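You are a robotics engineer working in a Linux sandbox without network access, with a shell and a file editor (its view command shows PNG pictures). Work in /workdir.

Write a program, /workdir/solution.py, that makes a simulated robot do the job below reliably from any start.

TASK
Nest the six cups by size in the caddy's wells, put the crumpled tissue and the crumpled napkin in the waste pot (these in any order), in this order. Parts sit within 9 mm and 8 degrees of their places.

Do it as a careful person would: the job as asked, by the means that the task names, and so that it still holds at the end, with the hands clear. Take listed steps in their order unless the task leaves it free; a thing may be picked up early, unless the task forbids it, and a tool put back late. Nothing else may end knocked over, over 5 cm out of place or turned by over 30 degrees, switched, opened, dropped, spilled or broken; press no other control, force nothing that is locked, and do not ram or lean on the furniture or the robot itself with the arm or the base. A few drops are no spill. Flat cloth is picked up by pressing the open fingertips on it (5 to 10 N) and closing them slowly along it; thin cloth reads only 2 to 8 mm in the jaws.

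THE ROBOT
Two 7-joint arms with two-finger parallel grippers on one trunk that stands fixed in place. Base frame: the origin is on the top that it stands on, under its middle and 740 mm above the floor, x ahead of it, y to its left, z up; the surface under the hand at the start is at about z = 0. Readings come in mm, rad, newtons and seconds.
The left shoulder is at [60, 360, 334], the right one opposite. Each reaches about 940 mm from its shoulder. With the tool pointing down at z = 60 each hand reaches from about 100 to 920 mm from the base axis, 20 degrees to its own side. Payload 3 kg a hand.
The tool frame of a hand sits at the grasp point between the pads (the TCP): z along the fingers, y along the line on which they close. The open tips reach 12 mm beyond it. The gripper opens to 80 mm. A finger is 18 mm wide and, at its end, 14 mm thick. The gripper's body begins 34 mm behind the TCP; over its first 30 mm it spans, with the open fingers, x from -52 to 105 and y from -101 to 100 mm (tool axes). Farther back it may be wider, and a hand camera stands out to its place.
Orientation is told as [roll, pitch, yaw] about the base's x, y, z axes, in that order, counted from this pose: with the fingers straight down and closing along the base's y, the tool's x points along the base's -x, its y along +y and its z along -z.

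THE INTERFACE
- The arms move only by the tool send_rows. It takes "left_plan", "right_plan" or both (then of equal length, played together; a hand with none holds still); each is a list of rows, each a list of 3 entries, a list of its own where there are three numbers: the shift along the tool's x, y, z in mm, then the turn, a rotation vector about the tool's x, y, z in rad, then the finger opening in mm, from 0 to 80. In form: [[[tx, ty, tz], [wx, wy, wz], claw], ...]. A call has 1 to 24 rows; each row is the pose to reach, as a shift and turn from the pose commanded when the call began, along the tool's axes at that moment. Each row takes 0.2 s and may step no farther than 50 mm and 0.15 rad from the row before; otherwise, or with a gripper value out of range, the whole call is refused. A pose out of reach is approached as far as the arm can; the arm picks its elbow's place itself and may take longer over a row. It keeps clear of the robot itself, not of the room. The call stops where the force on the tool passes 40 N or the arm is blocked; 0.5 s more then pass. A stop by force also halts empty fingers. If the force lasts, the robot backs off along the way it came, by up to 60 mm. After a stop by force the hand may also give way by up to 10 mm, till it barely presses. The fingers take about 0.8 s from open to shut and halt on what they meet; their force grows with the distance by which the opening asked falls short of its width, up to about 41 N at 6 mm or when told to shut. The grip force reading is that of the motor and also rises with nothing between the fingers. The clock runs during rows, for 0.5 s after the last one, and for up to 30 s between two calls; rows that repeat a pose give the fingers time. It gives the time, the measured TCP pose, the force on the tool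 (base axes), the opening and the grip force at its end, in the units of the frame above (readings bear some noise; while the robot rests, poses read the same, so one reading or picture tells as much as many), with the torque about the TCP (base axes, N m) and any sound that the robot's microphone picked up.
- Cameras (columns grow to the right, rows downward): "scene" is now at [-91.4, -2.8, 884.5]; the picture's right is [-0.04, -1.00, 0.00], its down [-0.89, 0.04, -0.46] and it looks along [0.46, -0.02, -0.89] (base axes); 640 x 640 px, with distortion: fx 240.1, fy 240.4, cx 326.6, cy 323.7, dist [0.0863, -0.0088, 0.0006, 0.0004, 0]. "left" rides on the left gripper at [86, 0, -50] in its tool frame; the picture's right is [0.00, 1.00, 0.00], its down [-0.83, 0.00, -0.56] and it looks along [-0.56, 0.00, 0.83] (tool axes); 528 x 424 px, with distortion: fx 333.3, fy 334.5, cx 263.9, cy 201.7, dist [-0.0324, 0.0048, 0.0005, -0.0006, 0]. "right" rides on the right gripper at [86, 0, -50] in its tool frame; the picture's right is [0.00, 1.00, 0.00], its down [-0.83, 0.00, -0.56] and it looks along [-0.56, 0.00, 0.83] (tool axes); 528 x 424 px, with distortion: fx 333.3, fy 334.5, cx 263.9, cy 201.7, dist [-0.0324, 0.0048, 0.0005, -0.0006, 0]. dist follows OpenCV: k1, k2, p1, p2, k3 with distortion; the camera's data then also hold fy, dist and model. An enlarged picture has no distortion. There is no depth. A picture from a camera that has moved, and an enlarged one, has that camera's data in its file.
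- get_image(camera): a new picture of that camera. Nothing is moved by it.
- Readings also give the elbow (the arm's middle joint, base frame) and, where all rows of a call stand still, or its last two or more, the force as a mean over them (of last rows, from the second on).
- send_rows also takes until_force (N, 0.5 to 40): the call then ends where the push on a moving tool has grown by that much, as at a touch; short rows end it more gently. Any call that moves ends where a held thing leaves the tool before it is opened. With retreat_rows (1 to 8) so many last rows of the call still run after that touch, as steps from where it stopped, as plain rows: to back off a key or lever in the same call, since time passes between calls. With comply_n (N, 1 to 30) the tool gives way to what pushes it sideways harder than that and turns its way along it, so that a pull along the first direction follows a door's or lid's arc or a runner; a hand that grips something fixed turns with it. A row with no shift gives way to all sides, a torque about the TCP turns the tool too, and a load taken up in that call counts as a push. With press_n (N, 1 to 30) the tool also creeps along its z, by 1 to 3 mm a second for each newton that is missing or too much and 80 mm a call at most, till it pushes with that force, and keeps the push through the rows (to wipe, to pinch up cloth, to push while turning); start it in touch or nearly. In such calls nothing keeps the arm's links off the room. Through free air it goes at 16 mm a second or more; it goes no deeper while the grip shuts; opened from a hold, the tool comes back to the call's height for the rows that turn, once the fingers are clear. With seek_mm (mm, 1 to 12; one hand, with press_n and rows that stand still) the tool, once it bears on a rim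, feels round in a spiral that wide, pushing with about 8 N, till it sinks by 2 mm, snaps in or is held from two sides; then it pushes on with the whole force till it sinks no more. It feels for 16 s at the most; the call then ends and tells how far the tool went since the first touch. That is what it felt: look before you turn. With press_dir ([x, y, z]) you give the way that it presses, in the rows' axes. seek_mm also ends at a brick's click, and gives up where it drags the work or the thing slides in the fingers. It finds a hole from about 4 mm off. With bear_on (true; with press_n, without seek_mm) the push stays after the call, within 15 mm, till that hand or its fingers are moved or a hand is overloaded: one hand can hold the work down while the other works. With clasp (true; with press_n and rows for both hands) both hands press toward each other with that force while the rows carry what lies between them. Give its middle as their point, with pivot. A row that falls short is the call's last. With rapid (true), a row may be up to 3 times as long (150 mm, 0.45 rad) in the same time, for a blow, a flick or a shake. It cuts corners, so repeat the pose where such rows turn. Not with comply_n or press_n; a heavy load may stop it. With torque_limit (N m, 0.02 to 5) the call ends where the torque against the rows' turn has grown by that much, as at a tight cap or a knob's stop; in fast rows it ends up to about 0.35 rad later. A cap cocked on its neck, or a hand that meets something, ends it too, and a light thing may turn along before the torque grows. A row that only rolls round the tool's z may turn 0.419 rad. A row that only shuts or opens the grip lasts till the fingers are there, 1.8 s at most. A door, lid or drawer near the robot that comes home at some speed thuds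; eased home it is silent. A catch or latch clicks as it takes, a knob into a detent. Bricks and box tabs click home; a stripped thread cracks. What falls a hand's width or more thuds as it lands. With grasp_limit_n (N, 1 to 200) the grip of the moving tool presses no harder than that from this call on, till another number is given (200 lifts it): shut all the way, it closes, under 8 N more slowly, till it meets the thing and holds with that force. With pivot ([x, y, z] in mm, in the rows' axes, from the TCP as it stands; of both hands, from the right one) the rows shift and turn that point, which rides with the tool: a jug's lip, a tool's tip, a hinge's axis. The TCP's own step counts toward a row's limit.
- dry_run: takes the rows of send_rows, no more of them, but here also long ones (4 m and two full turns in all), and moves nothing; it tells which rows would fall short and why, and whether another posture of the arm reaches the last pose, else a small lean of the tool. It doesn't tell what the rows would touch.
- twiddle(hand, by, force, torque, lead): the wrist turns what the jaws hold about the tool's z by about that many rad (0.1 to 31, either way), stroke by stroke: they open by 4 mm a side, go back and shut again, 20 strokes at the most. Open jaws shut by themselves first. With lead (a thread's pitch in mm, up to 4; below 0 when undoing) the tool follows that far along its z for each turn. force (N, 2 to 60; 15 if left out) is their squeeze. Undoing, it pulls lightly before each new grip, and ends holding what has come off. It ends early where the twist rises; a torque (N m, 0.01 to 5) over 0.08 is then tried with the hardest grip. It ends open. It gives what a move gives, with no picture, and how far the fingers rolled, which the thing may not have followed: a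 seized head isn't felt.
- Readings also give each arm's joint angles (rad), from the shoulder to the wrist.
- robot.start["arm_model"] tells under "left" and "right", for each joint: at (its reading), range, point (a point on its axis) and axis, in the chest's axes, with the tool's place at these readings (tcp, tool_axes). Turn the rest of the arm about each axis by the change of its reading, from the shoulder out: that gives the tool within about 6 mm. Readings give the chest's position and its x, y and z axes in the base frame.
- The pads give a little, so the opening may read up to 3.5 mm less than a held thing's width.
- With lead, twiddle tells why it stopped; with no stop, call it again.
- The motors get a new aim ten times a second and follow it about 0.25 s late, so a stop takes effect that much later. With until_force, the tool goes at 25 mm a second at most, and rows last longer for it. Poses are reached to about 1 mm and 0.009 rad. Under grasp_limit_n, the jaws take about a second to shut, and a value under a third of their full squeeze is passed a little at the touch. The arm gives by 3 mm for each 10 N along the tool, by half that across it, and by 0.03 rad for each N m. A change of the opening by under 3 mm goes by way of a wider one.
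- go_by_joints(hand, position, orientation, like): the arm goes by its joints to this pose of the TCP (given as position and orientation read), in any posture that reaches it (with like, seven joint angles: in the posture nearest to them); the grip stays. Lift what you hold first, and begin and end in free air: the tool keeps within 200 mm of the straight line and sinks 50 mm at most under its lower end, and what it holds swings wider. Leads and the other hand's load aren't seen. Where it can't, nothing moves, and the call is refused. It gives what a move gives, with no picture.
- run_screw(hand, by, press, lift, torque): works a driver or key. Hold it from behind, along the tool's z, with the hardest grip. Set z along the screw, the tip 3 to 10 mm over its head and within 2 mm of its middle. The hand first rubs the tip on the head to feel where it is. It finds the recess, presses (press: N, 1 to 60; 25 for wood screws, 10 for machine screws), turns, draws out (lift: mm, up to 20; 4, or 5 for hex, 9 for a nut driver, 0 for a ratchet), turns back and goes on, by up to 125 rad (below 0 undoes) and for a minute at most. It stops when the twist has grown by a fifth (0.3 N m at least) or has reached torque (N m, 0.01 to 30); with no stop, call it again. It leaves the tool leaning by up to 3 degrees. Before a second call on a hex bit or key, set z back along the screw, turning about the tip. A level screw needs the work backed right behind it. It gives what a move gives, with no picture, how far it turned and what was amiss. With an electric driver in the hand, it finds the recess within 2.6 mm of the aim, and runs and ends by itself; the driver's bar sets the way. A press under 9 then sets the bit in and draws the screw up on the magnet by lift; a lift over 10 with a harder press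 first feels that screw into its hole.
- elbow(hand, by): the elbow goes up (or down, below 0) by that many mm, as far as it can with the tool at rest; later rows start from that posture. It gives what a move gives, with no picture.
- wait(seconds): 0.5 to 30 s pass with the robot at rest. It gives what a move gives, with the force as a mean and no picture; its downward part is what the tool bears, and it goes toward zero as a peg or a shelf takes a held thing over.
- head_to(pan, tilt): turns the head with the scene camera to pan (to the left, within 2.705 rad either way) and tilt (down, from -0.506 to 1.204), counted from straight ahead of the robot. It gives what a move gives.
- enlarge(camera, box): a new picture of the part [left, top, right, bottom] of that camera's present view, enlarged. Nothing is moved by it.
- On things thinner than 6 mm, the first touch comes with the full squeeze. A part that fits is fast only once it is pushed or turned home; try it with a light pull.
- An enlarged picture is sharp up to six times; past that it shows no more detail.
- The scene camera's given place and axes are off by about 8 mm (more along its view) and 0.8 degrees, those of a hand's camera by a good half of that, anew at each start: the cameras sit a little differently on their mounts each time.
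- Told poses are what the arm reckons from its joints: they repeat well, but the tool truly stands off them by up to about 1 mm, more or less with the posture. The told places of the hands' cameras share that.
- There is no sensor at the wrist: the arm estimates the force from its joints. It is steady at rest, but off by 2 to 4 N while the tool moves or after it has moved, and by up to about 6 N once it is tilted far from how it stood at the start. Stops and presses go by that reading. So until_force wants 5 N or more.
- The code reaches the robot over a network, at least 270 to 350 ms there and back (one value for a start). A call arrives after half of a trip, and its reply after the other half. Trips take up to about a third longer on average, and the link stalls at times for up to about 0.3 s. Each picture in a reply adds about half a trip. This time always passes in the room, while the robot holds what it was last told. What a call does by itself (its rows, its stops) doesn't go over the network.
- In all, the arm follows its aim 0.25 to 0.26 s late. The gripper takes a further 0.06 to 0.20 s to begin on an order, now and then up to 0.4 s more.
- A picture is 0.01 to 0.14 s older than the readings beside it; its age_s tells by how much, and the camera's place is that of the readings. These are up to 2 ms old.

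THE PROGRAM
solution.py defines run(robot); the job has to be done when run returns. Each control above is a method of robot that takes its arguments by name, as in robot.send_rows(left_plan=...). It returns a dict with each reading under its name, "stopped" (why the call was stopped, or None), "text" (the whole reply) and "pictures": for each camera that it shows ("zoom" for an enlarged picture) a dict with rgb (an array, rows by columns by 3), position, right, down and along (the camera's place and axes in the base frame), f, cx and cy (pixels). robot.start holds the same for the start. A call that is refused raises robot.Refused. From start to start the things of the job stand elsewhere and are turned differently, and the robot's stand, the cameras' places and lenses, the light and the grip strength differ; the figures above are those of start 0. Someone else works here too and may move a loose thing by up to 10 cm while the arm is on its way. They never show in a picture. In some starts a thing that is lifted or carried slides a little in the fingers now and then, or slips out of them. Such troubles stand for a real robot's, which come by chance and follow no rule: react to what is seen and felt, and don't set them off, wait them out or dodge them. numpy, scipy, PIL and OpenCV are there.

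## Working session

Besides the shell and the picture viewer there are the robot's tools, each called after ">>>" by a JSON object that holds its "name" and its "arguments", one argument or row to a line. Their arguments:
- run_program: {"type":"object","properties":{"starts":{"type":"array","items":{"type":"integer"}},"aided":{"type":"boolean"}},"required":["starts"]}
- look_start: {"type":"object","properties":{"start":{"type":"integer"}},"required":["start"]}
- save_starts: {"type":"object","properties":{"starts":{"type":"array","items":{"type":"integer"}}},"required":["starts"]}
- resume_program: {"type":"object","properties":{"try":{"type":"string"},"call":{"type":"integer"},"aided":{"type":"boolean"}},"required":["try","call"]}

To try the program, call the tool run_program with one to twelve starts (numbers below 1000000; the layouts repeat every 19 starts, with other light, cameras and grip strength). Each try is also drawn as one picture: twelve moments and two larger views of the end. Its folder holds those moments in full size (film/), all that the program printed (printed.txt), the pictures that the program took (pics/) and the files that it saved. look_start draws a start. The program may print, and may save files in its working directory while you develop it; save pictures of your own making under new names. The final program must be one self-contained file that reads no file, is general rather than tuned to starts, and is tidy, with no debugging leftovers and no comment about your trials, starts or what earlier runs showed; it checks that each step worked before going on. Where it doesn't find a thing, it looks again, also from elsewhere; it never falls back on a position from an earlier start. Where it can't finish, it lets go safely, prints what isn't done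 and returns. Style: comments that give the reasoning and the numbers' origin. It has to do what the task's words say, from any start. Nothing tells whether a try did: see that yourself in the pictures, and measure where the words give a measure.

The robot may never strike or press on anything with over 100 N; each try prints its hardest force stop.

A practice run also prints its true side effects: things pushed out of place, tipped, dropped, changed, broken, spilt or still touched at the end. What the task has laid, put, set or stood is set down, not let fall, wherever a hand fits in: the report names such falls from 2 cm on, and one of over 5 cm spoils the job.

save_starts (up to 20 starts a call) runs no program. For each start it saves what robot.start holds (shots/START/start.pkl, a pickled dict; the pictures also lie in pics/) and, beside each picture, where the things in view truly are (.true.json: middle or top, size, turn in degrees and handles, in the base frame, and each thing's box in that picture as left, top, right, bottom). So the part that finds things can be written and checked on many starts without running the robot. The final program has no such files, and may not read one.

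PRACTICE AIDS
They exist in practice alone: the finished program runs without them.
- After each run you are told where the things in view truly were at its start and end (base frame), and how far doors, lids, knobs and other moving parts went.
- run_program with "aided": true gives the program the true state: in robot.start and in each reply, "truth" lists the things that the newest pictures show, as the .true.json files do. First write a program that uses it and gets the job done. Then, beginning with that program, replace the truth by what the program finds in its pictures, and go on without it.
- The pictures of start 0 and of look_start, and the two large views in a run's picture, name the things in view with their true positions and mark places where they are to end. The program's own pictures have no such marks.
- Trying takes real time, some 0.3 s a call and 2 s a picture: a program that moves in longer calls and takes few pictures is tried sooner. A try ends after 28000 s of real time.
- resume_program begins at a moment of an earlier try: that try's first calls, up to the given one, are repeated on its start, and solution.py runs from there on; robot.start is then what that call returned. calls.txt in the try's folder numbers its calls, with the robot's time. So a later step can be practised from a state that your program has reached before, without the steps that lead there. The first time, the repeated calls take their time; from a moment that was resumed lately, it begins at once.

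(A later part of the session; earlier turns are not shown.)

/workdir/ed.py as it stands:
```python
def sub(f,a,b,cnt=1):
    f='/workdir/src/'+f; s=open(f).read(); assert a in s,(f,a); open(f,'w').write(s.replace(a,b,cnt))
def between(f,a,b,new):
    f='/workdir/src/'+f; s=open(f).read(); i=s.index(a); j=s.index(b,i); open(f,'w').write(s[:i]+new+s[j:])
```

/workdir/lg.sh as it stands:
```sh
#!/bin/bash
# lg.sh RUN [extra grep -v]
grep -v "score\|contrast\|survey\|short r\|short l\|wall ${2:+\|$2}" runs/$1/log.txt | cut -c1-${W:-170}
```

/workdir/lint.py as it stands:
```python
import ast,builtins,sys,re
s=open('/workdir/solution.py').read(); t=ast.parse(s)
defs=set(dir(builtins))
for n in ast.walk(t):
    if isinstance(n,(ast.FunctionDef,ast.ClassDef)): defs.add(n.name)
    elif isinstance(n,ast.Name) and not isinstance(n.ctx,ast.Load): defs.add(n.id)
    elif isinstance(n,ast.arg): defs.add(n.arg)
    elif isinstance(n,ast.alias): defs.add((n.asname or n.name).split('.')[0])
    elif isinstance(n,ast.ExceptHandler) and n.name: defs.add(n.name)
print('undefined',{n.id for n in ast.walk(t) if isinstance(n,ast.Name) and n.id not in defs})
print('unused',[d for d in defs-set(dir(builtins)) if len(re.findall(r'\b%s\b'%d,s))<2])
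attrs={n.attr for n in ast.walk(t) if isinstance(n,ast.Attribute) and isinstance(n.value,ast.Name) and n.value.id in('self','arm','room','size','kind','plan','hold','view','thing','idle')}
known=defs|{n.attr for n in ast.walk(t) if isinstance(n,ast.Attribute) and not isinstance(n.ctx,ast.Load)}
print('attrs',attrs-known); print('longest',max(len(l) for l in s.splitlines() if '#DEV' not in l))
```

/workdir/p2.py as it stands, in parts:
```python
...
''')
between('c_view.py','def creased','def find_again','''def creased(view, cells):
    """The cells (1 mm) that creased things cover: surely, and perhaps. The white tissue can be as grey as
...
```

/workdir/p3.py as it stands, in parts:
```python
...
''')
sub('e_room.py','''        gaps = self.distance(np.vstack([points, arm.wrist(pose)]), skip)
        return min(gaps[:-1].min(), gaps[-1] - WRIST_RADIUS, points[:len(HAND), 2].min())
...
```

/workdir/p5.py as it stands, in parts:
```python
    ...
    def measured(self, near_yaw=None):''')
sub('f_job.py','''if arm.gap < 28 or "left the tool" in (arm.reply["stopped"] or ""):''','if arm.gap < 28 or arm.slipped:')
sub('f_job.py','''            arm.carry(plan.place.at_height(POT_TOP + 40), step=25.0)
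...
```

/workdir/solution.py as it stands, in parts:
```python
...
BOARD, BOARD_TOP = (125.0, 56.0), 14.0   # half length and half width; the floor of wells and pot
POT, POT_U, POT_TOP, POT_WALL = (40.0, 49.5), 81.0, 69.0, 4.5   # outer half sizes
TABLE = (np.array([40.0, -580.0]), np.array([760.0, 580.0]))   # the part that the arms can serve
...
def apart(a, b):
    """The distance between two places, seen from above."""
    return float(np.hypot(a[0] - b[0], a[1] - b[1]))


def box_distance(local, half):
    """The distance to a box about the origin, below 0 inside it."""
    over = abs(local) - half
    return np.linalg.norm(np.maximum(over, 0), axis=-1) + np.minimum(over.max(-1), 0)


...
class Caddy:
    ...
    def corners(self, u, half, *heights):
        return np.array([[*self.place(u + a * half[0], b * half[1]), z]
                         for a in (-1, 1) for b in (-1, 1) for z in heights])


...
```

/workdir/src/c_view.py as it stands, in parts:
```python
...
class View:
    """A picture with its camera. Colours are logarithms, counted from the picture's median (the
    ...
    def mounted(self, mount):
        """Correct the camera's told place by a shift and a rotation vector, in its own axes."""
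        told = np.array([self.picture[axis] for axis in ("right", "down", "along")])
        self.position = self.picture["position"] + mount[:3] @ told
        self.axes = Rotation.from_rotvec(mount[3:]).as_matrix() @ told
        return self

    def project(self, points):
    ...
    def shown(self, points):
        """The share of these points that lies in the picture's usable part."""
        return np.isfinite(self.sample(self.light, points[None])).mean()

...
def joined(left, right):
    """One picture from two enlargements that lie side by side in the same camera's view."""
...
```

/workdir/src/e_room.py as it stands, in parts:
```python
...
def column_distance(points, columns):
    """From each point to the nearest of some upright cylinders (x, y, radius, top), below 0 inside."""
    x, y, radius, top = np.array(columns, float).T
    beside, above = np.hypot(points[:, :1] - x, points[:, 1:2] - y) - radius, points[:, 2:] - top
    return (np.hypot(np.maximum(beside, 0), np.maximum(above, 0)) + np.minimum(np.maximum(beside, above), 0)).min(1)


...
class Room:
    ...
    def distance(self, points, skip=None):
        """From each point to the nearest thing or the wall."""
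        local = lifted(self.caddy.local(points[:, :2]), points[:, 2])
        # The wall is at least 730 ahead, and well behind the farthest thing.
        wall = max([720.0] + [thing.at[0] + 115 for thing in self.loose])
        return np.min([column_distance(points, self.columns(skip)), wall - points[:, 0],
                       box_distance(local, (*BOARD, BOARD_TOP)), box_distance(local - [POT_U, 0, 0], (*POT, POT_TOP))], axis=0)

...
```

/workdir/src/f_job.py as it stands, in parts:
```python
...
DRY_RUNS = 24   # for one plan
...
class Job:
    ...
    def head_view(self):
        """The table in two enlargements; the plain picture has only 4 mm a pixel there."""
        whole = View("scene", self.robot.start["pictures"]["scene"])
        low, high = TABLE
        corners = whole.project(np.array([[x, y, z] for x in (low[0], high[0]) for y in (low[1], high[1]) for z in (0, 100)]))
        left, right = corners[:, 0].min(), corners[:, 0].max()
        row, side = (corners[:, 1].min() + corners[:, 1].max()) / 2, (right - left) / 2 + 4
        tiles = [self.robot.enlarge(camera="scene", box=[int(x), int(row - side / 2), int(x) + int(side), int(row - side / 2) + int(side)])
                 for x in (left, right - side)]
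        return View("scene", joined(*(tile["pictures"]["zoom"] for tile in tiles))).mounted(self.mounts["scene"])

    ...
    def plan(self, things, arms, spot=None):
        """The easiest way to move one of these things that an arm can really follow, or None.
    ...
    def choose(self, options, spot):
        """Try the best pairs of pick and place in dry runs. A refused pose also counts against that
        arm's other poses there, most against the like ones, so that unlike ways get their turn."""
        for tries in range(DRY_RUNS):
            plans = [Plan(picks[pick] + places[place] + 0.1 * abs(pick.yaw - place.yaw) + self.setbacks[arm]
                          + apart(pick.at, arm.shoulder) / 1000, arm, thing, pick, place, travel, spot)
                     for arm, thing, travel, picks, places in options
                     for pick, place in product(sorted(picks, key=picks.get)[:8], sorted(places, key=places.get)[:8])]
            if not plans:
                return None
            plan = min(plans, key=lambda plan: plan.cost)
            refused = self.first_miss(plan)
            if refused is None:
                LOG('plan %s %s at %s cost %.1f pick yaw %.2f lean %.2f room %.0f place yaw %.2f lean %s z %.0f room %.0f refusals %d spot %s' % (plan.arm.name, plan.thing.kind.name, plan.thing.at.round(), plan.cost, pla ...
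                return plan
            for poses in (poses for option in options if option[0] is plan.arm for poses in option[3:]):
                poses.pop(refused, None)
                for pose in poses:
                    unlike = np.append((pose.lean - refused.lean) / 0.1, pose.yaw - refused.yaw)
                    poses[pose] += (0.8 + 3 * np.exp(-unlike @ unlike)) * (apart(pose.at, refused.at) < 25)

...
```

```bash
cd /workdir && for n in 270 361 793 821 860 916 919 924 1279; do sed -n ${n}p solution.py; done; cat ed.py; grep -n -i "start\b\|trial\|tried\|seen\b\|dry run\|earlier\|measured" solution.py | grep "#\|\"\"\"" 
```

```text
        tries = np.stack(np.meshgrid(*(np.linspace(-a, a, n) for a, n in ((reach, 17), (reach, 17), (swell, 7)))), -1).reshape(-1, 3)
    for u, half, low, high, channel in ((0, BOARD, 0, BOARD_TOP, view.warm), (POT_U, POT, BOARD_TOP, POT_TOP, -view.light)):
                       box_distance(local, (*BOARD, BOARD_TOP)), box_distance(local - [POT_U, 0, 0], (*POT, POT_TOP))], axis=0)
        return (view.shown(top) == 1 and (self.distance(rays, thing) > 0).all() and (column_distance(rays, self.own) > 0).all()
        spots = [spot for spot, room in zip(spots, rooms) if room > thing.kind.radius + 45 and apart(spot, thing.at) > 100
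        corners = whole.project(np.array([[x, y, z] for x in (low[0], high[0]) for y in (low[1], high[1]) for z in (0, 100)]))
        tiles = [self.robot.enlarge(camera="scene", box=[int(x), int(row - side / 2), int(x) + int(side), int(row - side / 2) + int(side)])
        return View(arm.name, self.robot.get_image(camera=arm.name)["pictures"][arm.name]).mounted(self.mounts[arm.name])
        if short > 3 and arm.aim.at[2] > POT_TOP and not arm.slipped:   # lower down, the wad under the TCP is surely inside

def sub(f,a,b,cnt=1):
    f='/workdir/src/'+f; s=open(f).read(); assert a in s,(f,a); open(f,'w').write(s.replace(a,b,cnt))
def between(f,a,b,new):
    f='/workdir/src/'+f; s=open(f).read(); i=s.index(a); j=s.index(b,i); open(f,'w').write(s[:i]+new+s[j:])
27:# The things. Their sizes are measured in pictures; their places are found anew each time.
96:    """The distance between two places, seen from above."""
116:    outline: np.ndarray = None   # of a wad, seen from above
243:    """The level step across a 3 mm bead; longer where it is seen at a slant."""
311:    """How many cups are nested in a well, from the height of the top rim; 0 if none is seen.
312:    Seen from above, the top rim is whole, while the lower ones show by 0.65 at most."""
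400:    least = max(0.008, 3.5 * np.median(crispness[seen]) if seen.any() else 0.0)   # well over the grain
634:        # Rows count from the commanded pose, which is not reported. After a stop it is the measured
738:# The hand without its fingers, in the tool frame: as told, and measured where nothing was told.
807:        # The arm keeps clear of the robot by itself, but near it a refusal is likely. Dry runs put the
830:        if len(seen) + len(unseen) > wanted:   # one has been moved: most likely the nearest
898:    rim: float   # from its foot up to where the camera sees its rim, up to 4 mm off; None if unseen
1079:        # The other arm halts a real move some 10 mm sooner than a dry run, so poses are tried nearer to it.
1089:        """Try the best pairs of pick and place in dry runs. A refused pose also counts against that
1151:        Returns the plan, with the thing's place as seen from there."""
1160:        if kind is WAD or self.room.clearance(arm, plan.pick, thing) < 6:   # only now is a wad's width well seen
1175:        if seen and abs(rim[2] - seen) > 2:   # less is the measurement's own scatter
```

```bash
cd /workdir && cat > p6.py <<'EOF'
from ed import *
sub('c_view.py','''        tries = np.stack(np.meshgrid(*(np.linspace(-a, a, n) for a, n in ((reach, 17), (reach, 17), (swell, 7)))), -1).reshape(-1, 3)
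''','''        shifts = np.linspace(-reach, reach, 17)
        tries = np.stack(np.meshgrid(shifts, shifts, np.linspace(-swell, swell, 7)), -1).reshape(-1, 3)
''')
sub('c_view.py','''    for u, half, low, high, channel in ((0, BOARD, 0, BOARD_TOP, view.warm), (POT_U, POT, BOARD_TOP, POT_TOP, -view.light)):
''','''    for u, half, low, high, channel in ((0, BOARD, 0, BOARD_TOP, view.warm),
                                        (POT_U, POT, BOARD_TOP, POT_TOP, -view.light)):
''')
sub('e_room.py','''                       box_distance(local, (*BOARD, BOARD_TOP)), box_distance(local - [POT_U, 0, 0], (*POT, POT_TOP))], axis=0)
''','''                       box_distance(local, (*BOARD, BOARD_TOP)),
                       box_distance(local - [POT_U, 0, 0], (*POT, POT_TOP))], axis=0)
''')
sub('e_room.py','''        return (view.shown(top) == 1 and (self.distance(rays, thing) > 0).all() and (column_distance(rays, self.own) > 0).all()
''','''        return (view.shown(top) == 1 and (self.distance(rays, thing) > 0).all()
                and (column_distance(rays, self.own) > 0).all()
''')
sub('e_room.py','''        spots = [spot for spot, room in zip(spots, rooms) if room > thing.kind.radius + 45 and apart(spot, thing.at) > 100
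                 and all(''','''        spots = [spot for spot in spots[rooms > thing.kind.radius + 45] if apart(spot, thing.at) > 100
                 and all(''')
sub('e_room.py','''        # The arm keeps clear of the robot by itself, but near it a refusal is likely. Dry runs put the
        # limit for the wrist and the last link at about 210 from the other arm's upright axis.
''','''        # The arm keeps clear of the robot by itself, but near it a refusal is likely: it holds the
        # wrist and the last link about 210 off the other arm's upright axis.
''')
between('f_job.py','        corners = whole.project(','        return View("scene", joined(','''        corners = whole.project(np.array(list(product(*zip(*TABLE), (0, 100)))))
        (left, top), (right, bottom) = corners.min(0), corners.max(0)
        side = (right - left) / 2 + 4   # two squares that overlap a little
        boxes = [np.int32([x, (top + bottom - side) / 2] * 2) + np.int32([0, 0, side, side]) for x in (left, right - side)]
        tiles = [self.robot.enlarge(camera="scene", box=box.tolist()) for box in boxes]
''')
sub('f_job.py','''        low, high = TABLE
        corners''','''        corners''')
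sub('f_job.py','''        boxes = [np.int32([x, (top + bottom - side) / 2] * 2) + np.int32([0, 0, side, side]) for x in (left, right - side)]
        tiles = [self.robot.enlarge(camera="scene", box=box.tolist()) for box in boxes]
''','''        y = int((top + bottom - side) / 2)
        tiles = [self.robot.enlarge(camera="scene", box=[x, y, x + int(side), y + int(side)])
                 for x in (int(left), int(right - side))]
''')
sub('f_job.py','''        return View(arm.name, self.robot.get_image(camera=arm.name)["pictures"][arm.name]).mounted(self.mounts[arm.name])
''','''        picture = self.robot.get_image(camera=arm.name)["pictures"][arm.name]
        return View(arm.name, picture).mounted(self.mounts[arm.name])
''')
sub('f_job.py','''        if short > 3 and arm.aim.at[2] > POT_TOP and not arm.slipped:   # lower down, the wad under the TCP is surely inside
''','''        # With the TCP under the pot's top, the wad that hangs below it is surely inside.
        if short > 3 and arm.aim.at[2] > POT_TOP and not arm.slipped:
''')
sub('f_job.py','''        for tries in range(DRY_RUNS):''','''        for _ in range(DRY_RUNS):''')
sub('f_job.py','plan.place, plan.thing), tries, spot))','plan.place, plan.thing), _, spot))')
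EOF
python3 p6.py && python3 build.py final && python3 lint.py; awk 'length>120{print FILENAME": "FNR": "length}' solution.py; grep -n "misfit\|why" solution.py; python3 -m pyflakes solution.py 2>&1 | head; python3 build.py
```

```text
1391 lines
undefined set()
unused []
attrs set()
longest 120
441:    """The errors of the cameras' mounts that make all sightings of each ring agree, and the misfit.
451:    def misfits(guess):
460:    fit = least_squares(misfits, np.concatenate([np.zeros(18), *(ring.at for ring in firsts)]), loss="soft_l1")
989:        self.mounts, misfit = fit_mounts(rings)
990:        if misfit > 1.5 or any(sum(ring.view.camera == camera for ring in rings) < 4 for camera in self.mounts):
1378:            except Setback as why:
1379:                print(f"Setback: {why}.")
python3.13: No module named pyflakes
1477 lines
```

>>> {"name": "run_program", "arguments": {
  "starts": [208,209,210,211,212,213,214,215,217,221,223,225]
}}

```text
start 208: the program ran to its end; ended at 537 s after 279 calls; force stops 0; side effects: none; picture: runs/046_start208/film.png
truly, at the start (base frame, mm): cup caddy middle [338.0, -95.0, 35.0], turned -92.0 degrees; small used cup middle [212.0, -207.0, 34.0], turned 157.0 degrees; small used cup middle [475.0, -57.0, 34.0], turned 112.0 degrees; small used cup middle [496.0, -241.0, 34.0], turned 142.0 degrees; large used cup middle [317.0, 146.0, 78.0], turned -74.0 degrees; large used cup middle [631.0, -39.0, 78.0], turned 22.0 degrees; large used cup middle [481.0, -393.0, 78.0], turned -49.0 degrees; crumpled tissue middle [316.0, -350.0, 14.0], turned 171.0 degrees; waste pot top [336.0, -176.0, 14.0], turned -92.0 degrees; crumpled napkin middle [276.0, 315.0, 12.0], turned 140.0 degrees
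truly, at the end (base frame, mm): cup caddy middle [339.0, -95.0, 35.0], turned -91.0 degrees; small used cup middle [340.0, -94.0, 69.0], turned 160.0 degrees; small used cup middle [340.0, -94.0, 48.0], turned 112.0 degrees; small used cup middle [340.0, -94.0, 59.0], turned 143.0 degrees; large used cup middle [341.0, -16.0, 107.0], turned -76.0 degrees; large used cup middle [341.0, -16.0, 122.0], turned 11.0 degrees; large used cup middle [341.0, -16.0, 92.0], turned -53.0 degrees; crumpled tissue middle [333.0, -178.0, 28.0], turned -92.0 degrees; waste pot top [337.0, -176.0, 14.0], turned -91.0 degrees; crumpled napkin middle [363.0, -168.0, 30.0], turned 121.0 degrees
The job is done.

start 209: the program ran to its end; ended at 586 s after 297 calls; force stops 0; side effects: none; picture: runs/046_start209/film.png
truly, at the start (base frame, mm): cup caddy middle [268.0, 17.0, 35.0], turned -105.0 degrees; small used cup middle [232.0, -232.0, 34.0], turned 120.0 degrees; small used cup middle [483.0, 203.0, 34.0], turned -9.0 degrees; small used cup middle [417.0, -82.0, 34.0], turned -69.0 degrees; large used cup middle [273.0, 249.0, 78.0], turned 168.0 degrees; large used cup middle [445.0, 329.0, 78.0], turned 38.0 degrees; large used cup middle [427.0, -258.0, 78.0], turned -11.0 degrees; crumpled tissue middle [282.0, -323.0, 14.0], turned 74.0 degrees; waste pot top [247.0, -61.0, 14.0], turned -105.0 degrees; crumpled napkin middle [263.0, 416.0, 12.0], turned -51.0 degrees
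truly, at the end (base frame, mm): cup caddy middle [268.0, 17.0, 35.0], turned -105.0 degrees; small used cup middle [267.0, 19.0, 68.0], turned 120.0 degrees; small used cup middle [267.0, 19.0, 57.0], turned -67.0 degrees; small used cup middle [267.0, 19.0, 48.0], turned -67.0 degrees; large used cup middle [287.0, 94.0, 125.0], turned 169.0 degrees; large used cup middle [287.0, 94.0, 108.0], turned 38.0 degrees; large used cup middle [287.0, 94.0, 92.0], turned -2.0 degrees; crumpled tissue middle [253.0, -41.0, 34.0], turned 94.0 degrees; waste pot top [247.0, -61.0, 14.0], turned -105.0 degrees; crumpled napkin middle [244.0, -74.0, 26.0], turned -145.0 degrees
Setback: the paper wad is no longer where it was.
The job is done.

start 210: the program ran to its end; ended at 658 s after 357 calls; force stops 0; side effects: none; picture: runs/046_start210/film.png
truly, at the start (base frame, mm): cup caddy middle [325.0, -100.0, 35.0], turned -90.0 degrees; small used cup middle [167.0, -220.0, 34.0], turned 20.0 degrees; small used cup middle [591.0, -97.0, 34.0], turned 71.0 degrees; small used cup middle [444.0, -240.0, 34.0], turned -76.0 degrees; large used cup middle [163.0, 124.0, 78.0], turned -160.0 degrees; large used cup middle [533.0, 105.0, 78.0], turned 142.0 degrees; large used cup middle [340.0, -310.0, 78.0], turned -84.0 degrees; crumpled tissue middle [310.0, -413.0, 14.0], turned 25.0 degrees; waste pot top [325.0, -181.0, 14.0], turned -90.0 degrees; crumpled napkin middle [298.0, 326.0, 12.0], turned 133.0 degrees
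truly, at the end (base frame, mm): cup caddy middle [325.0, -100.0, 35.0], turned -90.0 degrees; small used cup middle [326.0, -101.0, 71.0], turned -84.0 degrees; small used cup middle [326.0, -101.0, 48.0], turned 72.0 degrees; small used cup middle [326.0, -101.0, 59.0], turned -79.0 degrees; large used cup middle [326.0, -22.0, 119.0], turned -162.0 degrees; large used cup middle [326.0, -22.0, 92.0], turned 142.0 degrees; large used cup middle [326.0, -22.0, 105.0], turned -38.0 degrees; crumpled tissue middle [312.0, -167.0, 29.0], turned 80.0 degrees; waste pot top [325.0, -181.0, 14.0], turned -90.0 degrees; crumpled napkin middle [327.0, -198.0, 26.0], turned 37.0 degrees
Setback: the large cup is no longer where it was.
The job is done.

start 211: the program ran to its end; ended at 583 s after 297 calls; force stops 0; side effects: none; picture: runs/046_start211/film.png
truly, at the start (base frame, mm): cup caddy middle [314.0, -122.0, 35.0], turned -94.0 degrees; small used cup middle [191.0, -242.0, 34.0], turned -31.0 degrees; small used cup middle [532.0, -53.0, 34.0], turned 80.0 degrees; small used cup middle [442.0, -85.0, 34.0], turned -173.0 degrees; large used cup middle [208.0, 155.0, 78.0], turned 44.0 degrees; large used cup middle [475.0, 122.0, 78.0], turned 106.0 degrees; large used cup middle [488.0, -292.0, 78.0], turned 83.0 degrees; crumpled tissue middle [352.0, -359.0, 14.0], turned -58.0 degrees; waste pot top [308.0, -203.0, 14.0], turned -94.0 degrees; crumpled napkin middle [387.0, 287.0, 12.0], turned -100.0 degrees
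truly, at the end (base frame, mm): cup caddy middle [314.0, -122.0, 35.0], turned -94.0 degrees; small used cup middle [315.0, -121.0, 67.0], turned -36.0 degrees; small used cup middle [315.0, -121.0, 57.0], turned 74.0 degrees; small used cup middle [315.0, -121.0, 48.0], turned -178.0 degrees; large used cup middle [320.0, -43.0, 117.0], turned 13.0 degrees; large used cup middle [320.0, -43.0, 103.0], turned 104.0 degrees; large used cup middle [320.0, -43.0, 92.0], turned 86.0 degrees; crumpled tissue middle [339.0, -187.0, 30.0], turned 148.0 degrees; waste pot top [308.0, -203.0, 14.0], turned -94.0 degrees; crumpled napkin middle [307.0, -210.0, 26.0], turned 116.0 degrees
The job is done.

start 212: the program ran to its end; ended at 565 s after 285 calls; force stops 0; side effects: none; picture: runs/046_start212/film.png
truly, at the start (base frame, mm): cup caddy middle [278.0, -61.0, 35.0], turned -103.0 degrees; small used cup middle [356.0, -318.0, 34.0], turned 103.0 degrees; small used cup middle [419.0, -111.0, 34.0], turned 69.0 degrees; small used cup middle [525.0, -75.0, 34.0], turned -83.0 degrees; large used cup middle [130.0, 159.0, 78.0], turned -41.0 degrees; large used cup middle [473.0, 106.0, 78.0], turned -110.0 degrees; large used cup middle [502.0, -288.0, 78.0], turned -4.0 degrees; crumpled tissue middle [263.0, -433.0, 14.0], turned 112.0 degrees; waste pot top [260.0, -140.0, 14.0], turned -103.0 degrees; crumpled napkin middle [401.0, 310.0, 12.0], turned 35.0 degrees
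truly, at the end (base frame, mm): cup caddy middle [278.0, -61.0, 35.0], turned -103.0 degrees; small used cup middle [277.0, -60.0, 70.0], turned 118.0 degrees; small used cup middle [277.0, -60.0, 48.0], turned 68.0 degrees; small used cup middle [277.0, -60.0, 59.0], turned -83.0 degrees; large used cup middle [295.0, 17.0, 118.0], turned -56.0 degrees; large used cup middle [295.0, 17.0, 105.0], turned -110.0 degrees; large used cup middle [295.0, 17.0, 92.0], turned -2.0 degrees; crumpled tissue middle [261.0, -118.0, 33.0], turned -128.0 degrees; waste pot top [260.0, -140.0, 14.0], turned -103.0 degrees; crumpled napkin middle [257.0, -149.0, 26.0], turned -111.0 degrees
The job is done.

start 213: the program ran to its end; ended at 554 s after 299 calls; force stops 0; side effects: none; picture: runs/046_start213/film.png
truly, at the start (base frame, mm): cup caddy middle [312.0, -26.0, 35.0], turned -114.0 degrees; small used cup middle [111.0, -125.0, 34.0], turned 1.0 degrees; small used cup middle [557.0, -3.0, 34.0], turned -108.0 degrees; small used cup middle [513.0, -134.0, 34.0], turned 75.0 degrees; large used cup middle [132.0, 98.0, 78.0], turned 74.0 degrees; large used cup middle [501.0, 182.0, 78.0], turned -177.0 degrees; large used cup middle [394.0, -298.0, 78.0], turned -29.0 degrees; crumpled tissue middle [256.0, -205.0, 14.0], turned -140.0 degrees; waste pot top [279.0, -100.0, 14.0], turned -114.0 degrees; crumpled napkin middle [233.0, 301.0, 12.0], turned -124.0 degrees
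truly, at the end (base frame, mm): cup caddy middle [312.0, -26.0, 35.0], turned -114.0 degrees; small used cup middle [312.0, -26.0, 68.0], turned 9.0 degrees; small used cup middle [312.0, -26.0, 58.0], turned -101.0 degrees; small used cup middle [312.0, -26.0, 48.0], turned 80.0 degrees; large used cup middle [344.0, 46.0, 105.0], turned 78.0 degrees; large used cup middle [344.0, 46.0, 92.0], turned -174.0 degrees; large used cup middle [344.0, 46.0, 119.0], turned -29.0 degrees; crumpled tissue middle [290.0, -82.0, 29.0], turned -36.0 degrees; waste pot top [279.0, -100.0, 14.0], turned -114.0 degrees; crumpled napkin middle [272.0, -114.0, 26.0], turned 115.0 degrees
The job is done.

start 214: the program ran to its end; ended at 650 s after 351 calls; force stops 0; side effects: none; picture: runs/046_start214/film.png
truly, at the start (base frame, mm): cup caddy middle [186.0, -82.0, 35.0], turned -176.0 degrees; small used cup middle [110.0, -220.0, 34.0], turned 123.0 degrees; small used cup middle [388.0, -30.0, 34.0], turned -132.0 degrees; small used cup middle [459.0, -134.0, 34.0], turned 111.0 degrees; large used cup middle [294.0, 131.0, 78.0], turned -64.0 degrees; large used cup middle [484.0, 158.0, 78.0], turned 151.0 degrees; large used cup middle [353.0, -257.0, 78.0], turned 164.0 degrees; crumpled tissue middle [210.0, -266.0, 14.0], turned 164.0 degrees; waste pot top [105.0, -87.0, 14.0], turned -176.0 degrees; crumpled napkin middle [215.0, 268.0, 12.0], turned 54.0 degrees
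truly, at the end (base frame, mm): cup caddy middle [186.0, -82.0, 35.0], turned -176.0 degrees; small used cup middle [186.0, -81.0, 69.0], turned -32.0 degrees; small used cup middle [186.0, -81.0, 48.0], turned -134.0 degrees; small used cup middle [186.0, -81.0, 59.0], turned 113.0 degrees; large used cup middle [266.0, -77.0, 124.0], turned -63.0 degrees; large used cup middle [266.0, -77.0, 92.0], turned 159.0 degrees; large used cup middle [266.0, -77.0, 108.0], turned 163.0 degrees; crumpled tissue middle [110.0, -89.0, 28.0], turned 174.0 degrees; waste pot top [105.0, -87.0, 14.0], turned -176.0 degrees; crumpled napkin middle [126.0, -90.0, 49.0], turned 101.0 degrees
The job is done.

start 215: the program ran to its end; ended at 540 s after 288 calls; force stops 0; side effects: none; picture: runs/046_start215/film.png
truly, at the start (base frame, mm): cup caddy middle [321.0, -12.0, 35.0], turned 64.0 degrees; small used cup middle [122.0, -90.0, 34.0], turned 176.0 degrees; small used cup middle [513.0, 49.0, 34.0], turned -127.0 degrees; small used cup middle [486.0, -134.0, 34.0], turned 34.0 degrees; large used cup middle [106.0, 141.0, 78.0], turned -134.0 degrees; large used cup middle [577.0, 172.0, 78.0], turned 170.0 degrees; large used cup middle [332.0, -246.0, 78.0], turned 146.0 degrees; waste pot top [357.0, 61.0, 14.0], turned 64.0 degrees; crumpled napkin middle [314.0, 346.0, 12.0], turned -117.0 degrees
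truly, at the end (base frame, mm): cup caddy middle [321.0, -12.0, 35.0], turned 64.0 degrees; small used cup middle [322.0, -11.0, 68.0], turned 98.0 degrees; small used cup middle [322.0, -11.0, 57.0], turned -114.0 degrees; small used cup middle [322.0, -11.0, 48.0], turned 49.0 degrees; large used cup middle [285.0, -82.0, 121.0], turned -161.0 degrees; large used cup middle [285.0, -82.0, 92.0], turned 167.0 degrees; large used cup middle [285.0, -82.0, 108.0], turned 145.0 degrees; crumpled tissue middle [361.0, 64.0, 28.0], turned 67.0 degrees; waste pot top [357.0, 61.0, 14.0], turned 64.0 degrees; crumpled napkin middle [321.0, 58.0, 31.0], turned 100.0 degrees
The job is done.

start 217: the program ran to its end; ended at 639 s after 344 calls; force stops 0; side effects: none; picture: runs/046_start217/film.png
truly, at the start (base frame, mm): cup caddy middle [263.0, 58.0, 35.0], turned -88.0 degrees; small used cup middle [272.0, -240.0, 34.0], turned -179.0 degrees; small used cup middle [413.0, 139.0, 34.0], turned -71.0 degrees; small used cup middle [408.0, -85.0, 34.0], turned 35.0 degrees; large used cup middle [229.0, 326.0, 78.0], turned -122.0 degrees; large used cup middle [471.0, 273.0, 78.0], turned -89.0 degrees; large used cup middle [392.0, -212.0, 78.0], turned 92.0 degrees; crumpled tissue middle [258.0, -335.0, 14.0], turned 167.0 degrees; waste pot top [266.0, -23.0, 14.0], turned -88.0 degrees; crumpled napkin middle [360.0, 298.0, 12.0], turned 111.0 degrees
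truly, at the end (base frame, mm): cup caddy middle [263.0, 58.0, 35.0], turned -88.0 degrees; small used cup middle [262.0, 60.0, 68.0], turned 122.0 degrees; small used cup middle [262.0, 60.0, 48.0], turned -72.0 degrees; small used cup middle [262.0, 60.0, 58.0], turned 35.0 degrees; large used cup middle [260.0, 137.0, 118.0], turned -129.0 degrees; large used cup middle [260.0, 137.0, 104.0], turned -62.0 degrees; large used cup middle [260.0, 137.0, 92.0], turned 83.0 degrees; crumpled tissue middle [263.0, -7.0, 34.0], turned 87.0 degrees; waste pot top [266.0, -23.0, 14.0], turned -88.0 degrees; crumpled napkin middle [265.0, -40.0, 26.0], turned 8.0 degrees
Setback: the left arm stopped short (out of reach).
Setback: the left arm stopped short (out of reach).
The job is done.

start 221: the program ran to its end; ended at 1380 s after 756 calls; force stops 0; side effects: wad was dropped, not set down; picture: runs/046_start221/film.png
truly, at the start (base frame, mm): cup caddy middle [260.0, -37.0, 35.0], turned 42.0 degrees; small used cup middle [182.0, -237.0, 34.0], turned 68.0 degrees; small used cup middle [600.0, 14.0, 34.0], turned 149.0 degrees; small used cup middle [478.0, 11.0, 34.0], turned -113.0 degrees; large used cup middle [195.0, 250.0, 78.0], turned 151.0 degrees; large used cup middle [346.0, 178.0, 78.0], turned -163.0 degrees; large used cup middle [363.0, -316.0, 78.0], turned 149.0 degrees; crumpled tissue middle [232.0, -329.0, 14.0], turned -153.0 degrees; waste pot top [319.0, 17.0, 14.0], turned 42.0 degrees; crumpled napkin middle [426.0, 335.0, 12.0], turned -103.0 degrees
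truly, at the end (base frame, mm): cup caddy middle [259.0, -37.0, 35.0], turned 42.0 degrees; small used cup middle [260.0, -38.0, 69.0], turned 58.0 degrees; small used cup middle [260.0, -38.0, 57.0], turned 142.0 degrees; small used cup middle [260.0, -38.0, 48.0], turned -128.0 degrees; large used cup middle [201.0, -91.0, 121.0], turned -179.0 degrees; large used cup middle [201.0, -90.0, 92.0], turned 141.0 degrees; large used cup middle [201.0, -90.0, 104.0], turned -165.0 degrees; crumpled tissue middle [776.0, 389.0, 11.0], turned 40.0 degrees; waste pot top [319.0, 17.0, 14.0], turned 42.0 degrees; crumpled napkin middle [326.0, 25.0, 26.0], turned -128.0 degrees
Setback: the right arm stopped short (stopped in row 12 (right hand): the held thing left the tool; the commanded pose is now the measured one).
Setback: no further paper wad is to be seen.
Setback: the left arm stopped short (out of reach).
Setback: no further paper wad is to be seen.
Setback: no further paper wad is to be seen.
Setback: no further paper wad is to be seen.
Setback: no further paper wad is to be seen.
Not done: only 1 of the 2 paper wads are in the caddy.
The job could not be finished and checked.

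start 223: the program ran to its end; ended at 699 s after 356 calls; force stops 0; side effects: none; picture: runs/046_start223/film.png
truly, at the start (base frame, mm): cup caddy middle [231.0, -133.0, 35.0], turned -36.0 degrees; small used cup middle [224.0, -341.0, 34.0], turned 109.0 degrees; small used cup middle [469.0, -70.0, 34.0], turned -145.0 degrees; small used cup middle [569.0, -144.0, 34.0], turned 97.0 degrees; large used cup middle [329.0, 111.0, 78.0], turned -176.0 degrees; large used cup middle [570.0, 113.0, 78.0], turned -99.0 degrees; large used cup middle [443.0, -309.0, 78.0], turned 109.0 degrees; crumpled tissue middle [437.0, -421.0, 14.0], turned 63.0 degrees; waste pot top [296.0, -181.0, 14.0], turned -36.0 degrees; crumpled napkin middle [356.0, 299.0, 12.0], turned -36.0 degrees
truly, at the end (base frame, mm): cup caddy middle [231.0, -133.0, 35.0], turned -36.0 degrees; small used cup middle [230.0, -132.0, 69.0], turned -118.0 degrees; large used cup middle [166.0, -87.0, 108.0], turned -179.0 degrees; large used cup middle [166.0, -87.0, 92.0], turned -103.0 degrees; large used cup middle [166.0, -87.0, 120.0], turned 109.0 degrees; crumpled tissue middle [278.0, -172.0, 45.0], turned -41.0 degrees; waste pot top [296.0, -181.0, 14.0], turned -36.0 degrees; crumpled napkin middle [301.0, -184.0, 26.0], turned 140.0 degrees
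Setback: the small cup is no longer where it was.
The job is done.

start 225: the program ran to its end; ended at 609 s after 337 calls; force stops 0; side effects: none; picture: runs/046_start225/film.png
truly, at the start (base frame, mm): cup caddy middle [329.0, -171.0, 35.0], turned 27.0 degrees; small used cup middle [223.0, -368.0, 34.0], turned -145.0 degrees; small used cup middle [549.0, -47.0, 34.0], turned -104.0 degrees; small used cup middle [555.0, -155.0, 34.0], turned 136.0 degrees; large used cup middle [316.0, 115.0, 78.0], turned 143.0 degrees; large used cup middle [463.0, 85.0, 78.0], turned -92.0 degrees; large used cup middle [463.0, -360.0, 78.0], turned 18.0 degrees; crumpled tissue middle [342.0, -318.0, 14.0], turned 76.0 degrees; waste pot top [402.0, -135.0, 14.0], turned 27.0 degrees; crumpled napkin middle [278.0, 326.0, 12.0], turned 128.0 degrees
truly, at the end (base frame, mm): cup caddy middle [329.0, -171.0, 35.0], turned 27.0 degrees; small used cup middle [330.0, -170.0, 68.0], turned -140.0 degrees; small used cup middle [330.0, -170.0, 59.0], turned -104.0 degrees; small used cup middle [330.0, -170.0, 48.0], turned 134.0 degrees; large used cup middle [258.0, -207.0, 105.0], turned 144.0 degrees; large used cup middle [258.0, -207.0, 92.0], turned -90.0 degrees; large used cup middle [258.0, -207.0, 117.0], turned 18.0 degrees; crumpled tissue middle [381.0, -148.0, 30.0], turned 134.0 degrees; waste pot top [402.0, -135.0, 14.0], turned 27.0 degrees; crumpled napkin middle [413.0, -128.0, 26.0], turned 151.0 degrees
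The job is done.
```

```bash
cd /workdir; W=220 ./lg.sh 046_start221 | grep -n "wad" | head -40; W=220 ./lg.sh 046_start221 | tail -60
```

```text
149: 535.2 #312 plan left paper wad at [424. 332.] cost 7.5 pick yaw -2.09 lean 0.00 room 50 place yaw -2.40 lean [-0.  -0.1] z 48 room 10 refusals 0 spot None
150: 545.0 #314 seen paper wad [426.  335.5] err None
151: 545.0 #315 plan left paper wad at [426. 336.] cost 8.1 pick yaw -1.83 lean 0.00 room 50 place yaw -2.40 lean [-0.  -0.1] z 48 room 10 refusals 0 spot None
152: 550.9 #318 seen paper wad [425.5 332. ] err None
153: 557.6 #321 wad gap 33.3
154: 563.8 #325 plan left paper wad at [426. 332.] cost 6.1 pick yaw -2.40 lean -0.10 room 126 place yaw -2.41 lean [-0.  -0.1] z 48 room 10 refusals 0 spot None
158: 594.0 #343 plan right paper wad at [ 229. -328.] cost 15.6 pick yaw 0.26 lean 0.60 room 22 place yaw 0.74 lean [0.  0.3] z 57 room 10 refusals 0 spot None
159: 601.2 #345 seen paper wad [ 231. -331.] err None
161: 601.2 #347 plan right paper wad at [ 231. -331.] cost 13.5 pick yaw 0.26 lean 0.60 room 22 place yaw 0.74 lean [0.  0.3] z 57 room 10 refusals 1 spot None
162: 606.8 #350 seen paper wad [ 232. -329.] err None
163: 613.3 #353 wad gap 31.7
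168: 619.8 #357 plan right paper wad at [ 232. -329.] cost 9.9 pick yaw 0.74 lean 0.31 room 128 place yaw 0.26 lean [0.  0.6] z 17 room 22 refusals 1 spot [ 232. -329.]
190: 760.8 #430 Setback: no further paper wad is to be seen.
216: 925.0 #516 Setback: no further paper wad is to be seen.
241:1075.8 #596 Setback: no further paper wad is to be seen.
266:1227.5 #676 Setback: no further paper wad is to be seen.
291:1379.9 #756 Setback: no further paper wad is to be seen.
292:1379.9 #756 Not done: only 1 of the 2 paper wads are in the caddy.
1030.9 #574 searching
1037.4 #577 searching
1047.8 #582 searching
1052.2 #585 searching
1057.0 #588 searching
1061.8 #591 searching
1068.0 #594 searching
1075.8 #596 Setback: no further paper wad is to be seen.
1084.1 #601 stack off [1.  0.3] rim over [24.1 15.1  6.1]
1084.1 #601 recount small cup 3
1087.1 #604 stack off [0.6 0.5] rim over [31.1 18.1  5.1]
1087.1 #604 recount large cup 3
1103.0 #611 searching
1107.5 #614 searching
1112.2 #617 searching
1117.2 #620 searching
1123.3 #623 searching
1134.4 #628 searching
1139.4 #631 searching
1144.3 #634 searching
1149.3 #637 searching
1155.7 #640 searching
1169.3 #645 searching
1174.0 #648 searching
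1178.7 #651 searching
1183.5 #654 searching
1189.8 #657 searching
1200.3 #662 searching
1204.9 #665 searching
1209.5 #668 searching
1214.5 #671 searching
1220.6 #674 searching
1227.5 #676 Setback: no further paper wad is to be seen.
1236.0 #681 stack off [ 1.2 -0.1] rim over [22.1 13.1  4.1]
1236.0 #681 recount small cup 3
1238.9 #684 stack off [0.8 0.4] rim over [31.1 18.1  5.1]
1238.9 #684 recount large cup 3
1254.8 #691 searching
1259.3 #694 searching
1264.0 #697 searching
1268.9 #700 searching
1275.3 #703 searching
1286.7 #708 searching
1291.6 #711 searching
1296.3 #714 searching
1301.4 #717 searching
1307.8 #720 searching
1320.4 #725 searching
1325.1 #728 searching
1329.8 #731 searching
1334.7 #734 searching
1340.9 #737 searching
1351.2 #742 searching
1355.8 #745 searching
1360.3 #748 searching
1365.1 #751 searching
1371.5 #754 searching
1379.9 #756 Setback: no further paper wad is to be seen.
1379.9 #756 Not done: only 1 of the 2 paper wads are in the caddy.
1379.9 #756 The job could not be finished and checked.
```

View /workdir/runs/046_start221/film.png

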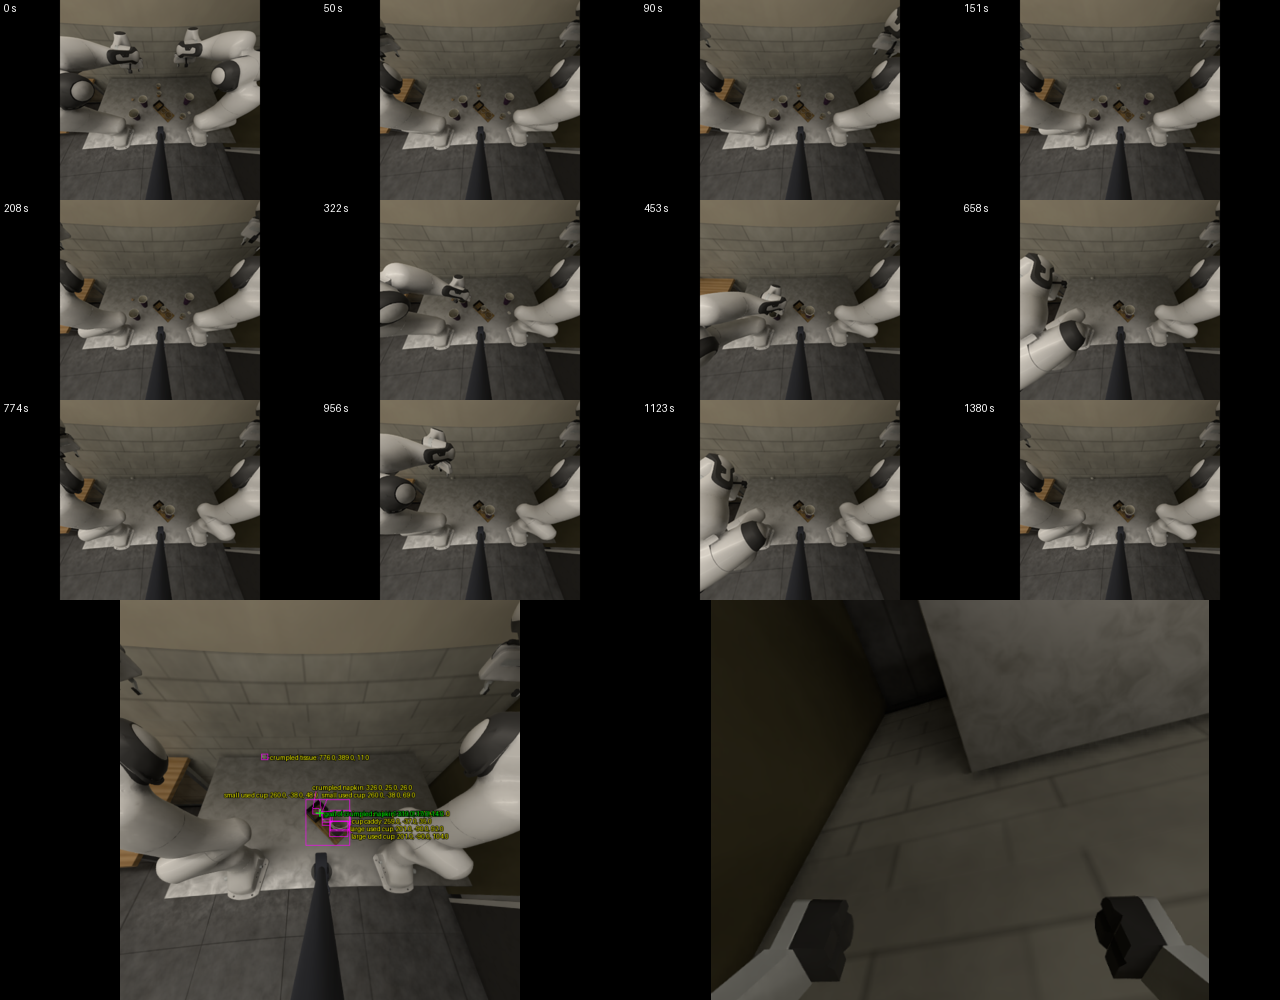

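```bash
cd /workdir && sed -n '150,175p' runs/046_start221/log.txt | cut -c1-260; grep -n "" runs/046_start221/log.txt | grep -n "#35[0-9]" | cut -c1-300; sed -n '348,360p' runs/046_start221/calls.txt | cut -c1-400; W=220 ./lg.sh 046_start217 | grep -B4 -A2 "Setback"
```

```text
 407.1 #228 short right goal [198.9 -88.4 189.1] now [200.  -87.4 178.8]: None
 407.1 #228 under load z 178.8 force [-1.6 -6.  31.3]
 408.2 #229 pressed z 179.8 to 5.0 force [1.7 0.3 2.4]
 411.7 #232 stack off [-3.1  0.4] rim over [ 13.   0. -13.]
 418.8 #236 caddy score scene 1.15
 418.8 #236 survey caddy [258. -38.] 42 err None l[193 250] p[424 332] p[ 230 -328]
 424.2 #238 dry right of 10: right hand would fall short: row 5, 6, 7 (row 5: the arm would meet the other arm; short by 9.0 mm and 0.0 rad; another posture of the arm reaches the last pose)
 424.2 #239 dry right of 10: right hand would fall short: row 5, 6, 7 (row 5: the arm would meet the other arm; short by 12.0 mm and 0.0 rad; another posture of the arm reaches the last pose)
 424.2 #240 dry right of 11: right hand would fall short: row 5, 6, 7, 8, 9 (row 5: the arm would meet the other arm; short by 50.0 mm and 0.262 rad; another posture of the arm reaches the last pose)
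 424.2 #241 dry right of 10: right hand would fall short: row 6, 7 (row 6: the arm would meet the other arm; short by 195.0 mm and 0.0 rad; another posture of the arm reaches the last pose)
 424.2 #242 dry right of 10: right hand would fall short: row 6, 7 (row 6: the arm would meet the other arm; short by 191.0 mm and 0.0 rad; another posture of the arm reaches the last pose)
 424.2 #243 dry right of 10: right hand would fall short: row 6, 7 (row 6: the arm would meet the other arm; short by 194.0 mm and 0.0 rad; another posture of the arm reaches the last pose)
 424.2 #244 dry right of 10: right hand would fall short: row 5, 6, 7 (row 5: the arm would meet the other arm; short by 8.0 mm and 0.0 rad; another posture of the arm reaches the last pose)
 424.2 #245 dry right of 10: right hand would fall short: row 6, 7 (row 6: the arm would meet the other arm; short by 190.0 mm and 0.0 rad; another posture of the arm reaches the last pose)
 424.2 #246 dry right of 10: right hand would fall short: row 5, 6, 7 (row 5: the arm would meet the other arm; short by 3.0 mm and 0.0 rad; another posture of the arm reaches the last pose)
 424.2 #247 dry right of 11: right hand would fall short: row 5, 6, 7, 8, 9 (row 5: the arm would meet the other arm; short by 62.0 mm and 0.314 rad; another posture of the arm reaches the last pose)
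 424.2 #248 dry right of 11: right hand would fall short: row 5, 6, 7, 8, 9 (row 5: the arm would meet the other arm; short by 56.0 mm and 0.297 rad; another posture of the arm reaches the last pose)
 424.2 #249 dry right of 10: right hand would fall short: row 6, 7 (row 6: the arm would meet the other arm; short by 192.0 mm and 0.0 rad; another posture of the arm reaches the last pose)
 424.2 #250 dry right of 10: right hand would fall short: row 5, 6, 7 (row 5: the arm would meet the other arm; short by 22.0 mm and 0.0 rad; another posture of the arm reaches the last pose)
 424.2 #251 dry right of 10: right hand would fall short: row 5, 6, 7 (row 5: the arm would meet the other arm; short by 26.0 mm and 0.052 rad; another posture of the arm reaches the last pose)
 424.2 #252 dry right of 10: right hand would fall short: row 5, 6, 7, 8 (row 5: the arm would meet the robot's body; short by 30.0 mm and 0.017 rad; another posture of the arm reaches the last pose)
 424.2 #253 dry right of 10: right hand would fall short: row 6, 7 (row 6: the arm would meet the other arm; short by 191.0 mm and 0.0 rad; another posture of the arm reaches the last pose)
 424.2 #254 dry right of 10: right hand would fall short: row 6, 7, 8, 9, 10 (row 6: the arm would meet the other arm; short by 187.0 mm and 0.0 rad; another posture of the arm reaches the last pose)
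 424.2 #255 dry right of 10: right hand would fall short: row 5, 6, 7, 8 (row 5: the arm would meet the other arm; short by 47.0 mm and 0.087 rad; another posture of the arm reaches the last pose)
 424.2 #256 dry right of 11: right hand would fall short: row 5, 6, 7, 8 (row 5: the arm would meet the other arm; short by 62.0 mm and 0.297 rad; another posture of the arm reaches the last pose)
 424.2 #257 dry right of 10: right hand would fall short: row 6, 7 (row 6: the arm would meet the other arm; short by 204.0 mm and 0.0 rad; another posture of the arm reaches the last pose)
226:226: 606.8 #350 seen paper wad [ 232. -329.] err None
227:227: 613.3 #353 wad gap 31.7
228:228: 619.8 #355 STOP send_rows stopped in row 12 (right hand): the held thing left the tool; the commanded pose is now the measured one
229:229: 619.8 #355 TEXT time_s: 619.8 left_position: [531.5, 648.5, 533.2] left_orientation: [-0.002, -0.003, 0.829] left_force: [-0.7, -2.2, -2.1] left_moment: [0.43, -0.05, 0.03] left_finger_gap: 0.0 left_finger_force: 30.0 left_joint angles: [-0.536, -0.003, -0.014, 1.555, 0.0, 1.585, 0.279] lef
230:230: 619.8 #355 short right goal [312.2  11.7 250. ] now [313.8  10.8 250.1]: stopped in row 12 (right hand): the held thing left the tool; the commanded pose is now the measured one
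231:231: 619.8 #355 carry setback: the right arm stopped short (stopped in row 12 (right hand): the held thing left the tool; the commanded pose is now the measured one)
232:232: 619.8 #356 dry right of 6: right hand would fall short: row 6 (row 6: the arm would meet the robot's body; short by 173.0 mm and 0.0 rad; another posture of the arm reaches the last pose)
233:233: 619.8 #357 plan right paper wad at [ 232. -329.] cost 9.9 pick yaw 0.74 lean 0.31 room 128 place yaw 0.26 lean [0.  0.6] z 17 room 22 refusals 1 spot [ 232. -329.]
234:234: 623.8 #358 Setback: the right arm stopped short (stopped in row 12 (right hand): the held thing left the tool; the commanded pose is now the measured one).
348 604.0 s send_rows
349 606.8 s send_rows
350 607.1 s get_image
351 608.4 s send_rows
352 610.6 s send_rows
353 613.3 s send_rows
354 616.2 s send_rows
355 619.8 s send_rows
356 620.2 s dry_run
357 620.5 s dry_run
358 623.8 s send_rows
359 627.3 s send_rows
360 628.9 s go_by_joints
 122.9 #61 mouth (([263.2,  57.6]), ([ 0.6, -1.4]), (0.5), (0.47))
 127.0 #63 seated short 1.1 force [0.4 1.5 1.8]
 130.7 #66 stack off [-2.1  1.5] rim over [  1.3  -7.7 -16.7]
 139.6 #72 plan left small cup at [408. -84.] cost 1.8 pick yaw -2.36 lean 0.00 room 22 place yaw -2.36 lean [0. 0.] z 89 room 39 refusals 0 spot None
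 149.4 #73 Setback: the left arm stopped short (out of reach).
 156.8 #78 plan left small cup at [408. -84.] cost 2.1 pick yaw -2.36 lean 0.00 room 22 place yaw -2.36 lean [0. 0.] z 89 room 39 refusals 0 spot None
 168.1 #81 ring again ((0.88), (28.8)) of 1.00
--
 516.4 #283 pot edge 20 points, [1.54 1.68]
 521.0 #285 pot gap 38.0 z 53.0 short 0.0
 528.0 #290 pot change [3694, 3023, 2240, 1216]
 543.0 #297 plan left paper wad at [ 257. -333.] cost 11.8 pick yaw 0.00 lean 0.45 room 33 place yaw -1.54 lean [0.  0.3] z 57 room 10 refusals 0 spot None
 549.7 #298 Setback: the left arm stopped short (out of reach).
 564.2 #305 plan left paper wad at [ 257. -333.] cost 12.1 pick yaw 0.00 lean 0.45 room 33 place yaw -1.54 lean [0.  0.3] z 57 room 10 refusals 0 spot None
 571.4 #308 seen paper wad [ 257. -337.] err None
```

```bash
cd /workdir && grep -l "left the tool" runs/*/log.txt runs/*/printed.txt 2>/dev/null | sed 's,/[a-z]*.txt,,' | sort -u | while read d; do echo "$d: $(grep -h -c 'STOP.*left the tool' $d/log.txt 2>/dev/null) | $(tail -1 $d/printed.txt | cut -c1-100)"; done; ls runs/046_start221; ls runs | wc -l; ls *.py
```

```text
runs/029_start14: 1 | The job is done.
runs/036_start202: 1 | The job could not be finished and checked.
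runs/037_start202: 1 | 1 638.9 [391.6 -24.8 249.7] gap 0.0 19.2 None [ 12.2   0.6 205.1]
runs/042_start202: 0 | gone [ 734. -275.   14.]
runs/043_start203: 0 | 35 F 30 yaw 0.15 lean 0.6 39.5 [39.5, 39.5, 39.5, 39.5, 39.5, 39.5]  28.5
runs/044_start203: 0 | 15/39 6/40 30/39 15/40 6/39 30/40 15/40 6/39 30/35-4 15/40 6/39 30/39 15/41-2 6/41 30/32 15/34-2 6/4
runs/045_start203: 0 | 15/38 6/39 30/40 15/41 6/40 30/38 L15/40 6/40 30/40 L15/31 6/39 30/40 15/33 6/33 30/36 15/40 6/40 30
runs/046_start221: 1 | The job could not be finished and checked.
calls.txt
film
film.png
log.txt
mounts.pkl
pics
pics.pkl
printed.txt
solution.py
swing.npy
105
build.py
dev.py
ds.py
e1.py
e2.py
e3.py
e4.py
e5.py
e6.py
e7.py
e8.py
e9.py
ed.py
exp_base.py
geo.py
lint.py
mont.py
off.py
p1.py
p2.py
p3.py
p4.py
p5.py
p6.py
show.py
solution.py
t1.py
t10.py
t11.py
t12.py
t13.py
t14.py
t15.py
t16.py
t17.py
t18.py
t19.py
t2.py
t20.py
t21.py
t22.py
t23.py
t24.py
t25.py
t26.py
t27.py
t28.py
t29.py
t3.py
t30.py
t31.py
t32.py
t33.py
t34.py
t35.py
t4.py
t5.py
t6.py
t7.py
t8.py
t9.py
vis.py
x1.py
x2.py
x3.py
x4.py
x5.py
x6.py
x7.py
x7b.py
x8.py
x8b.py
x_plan.py
```

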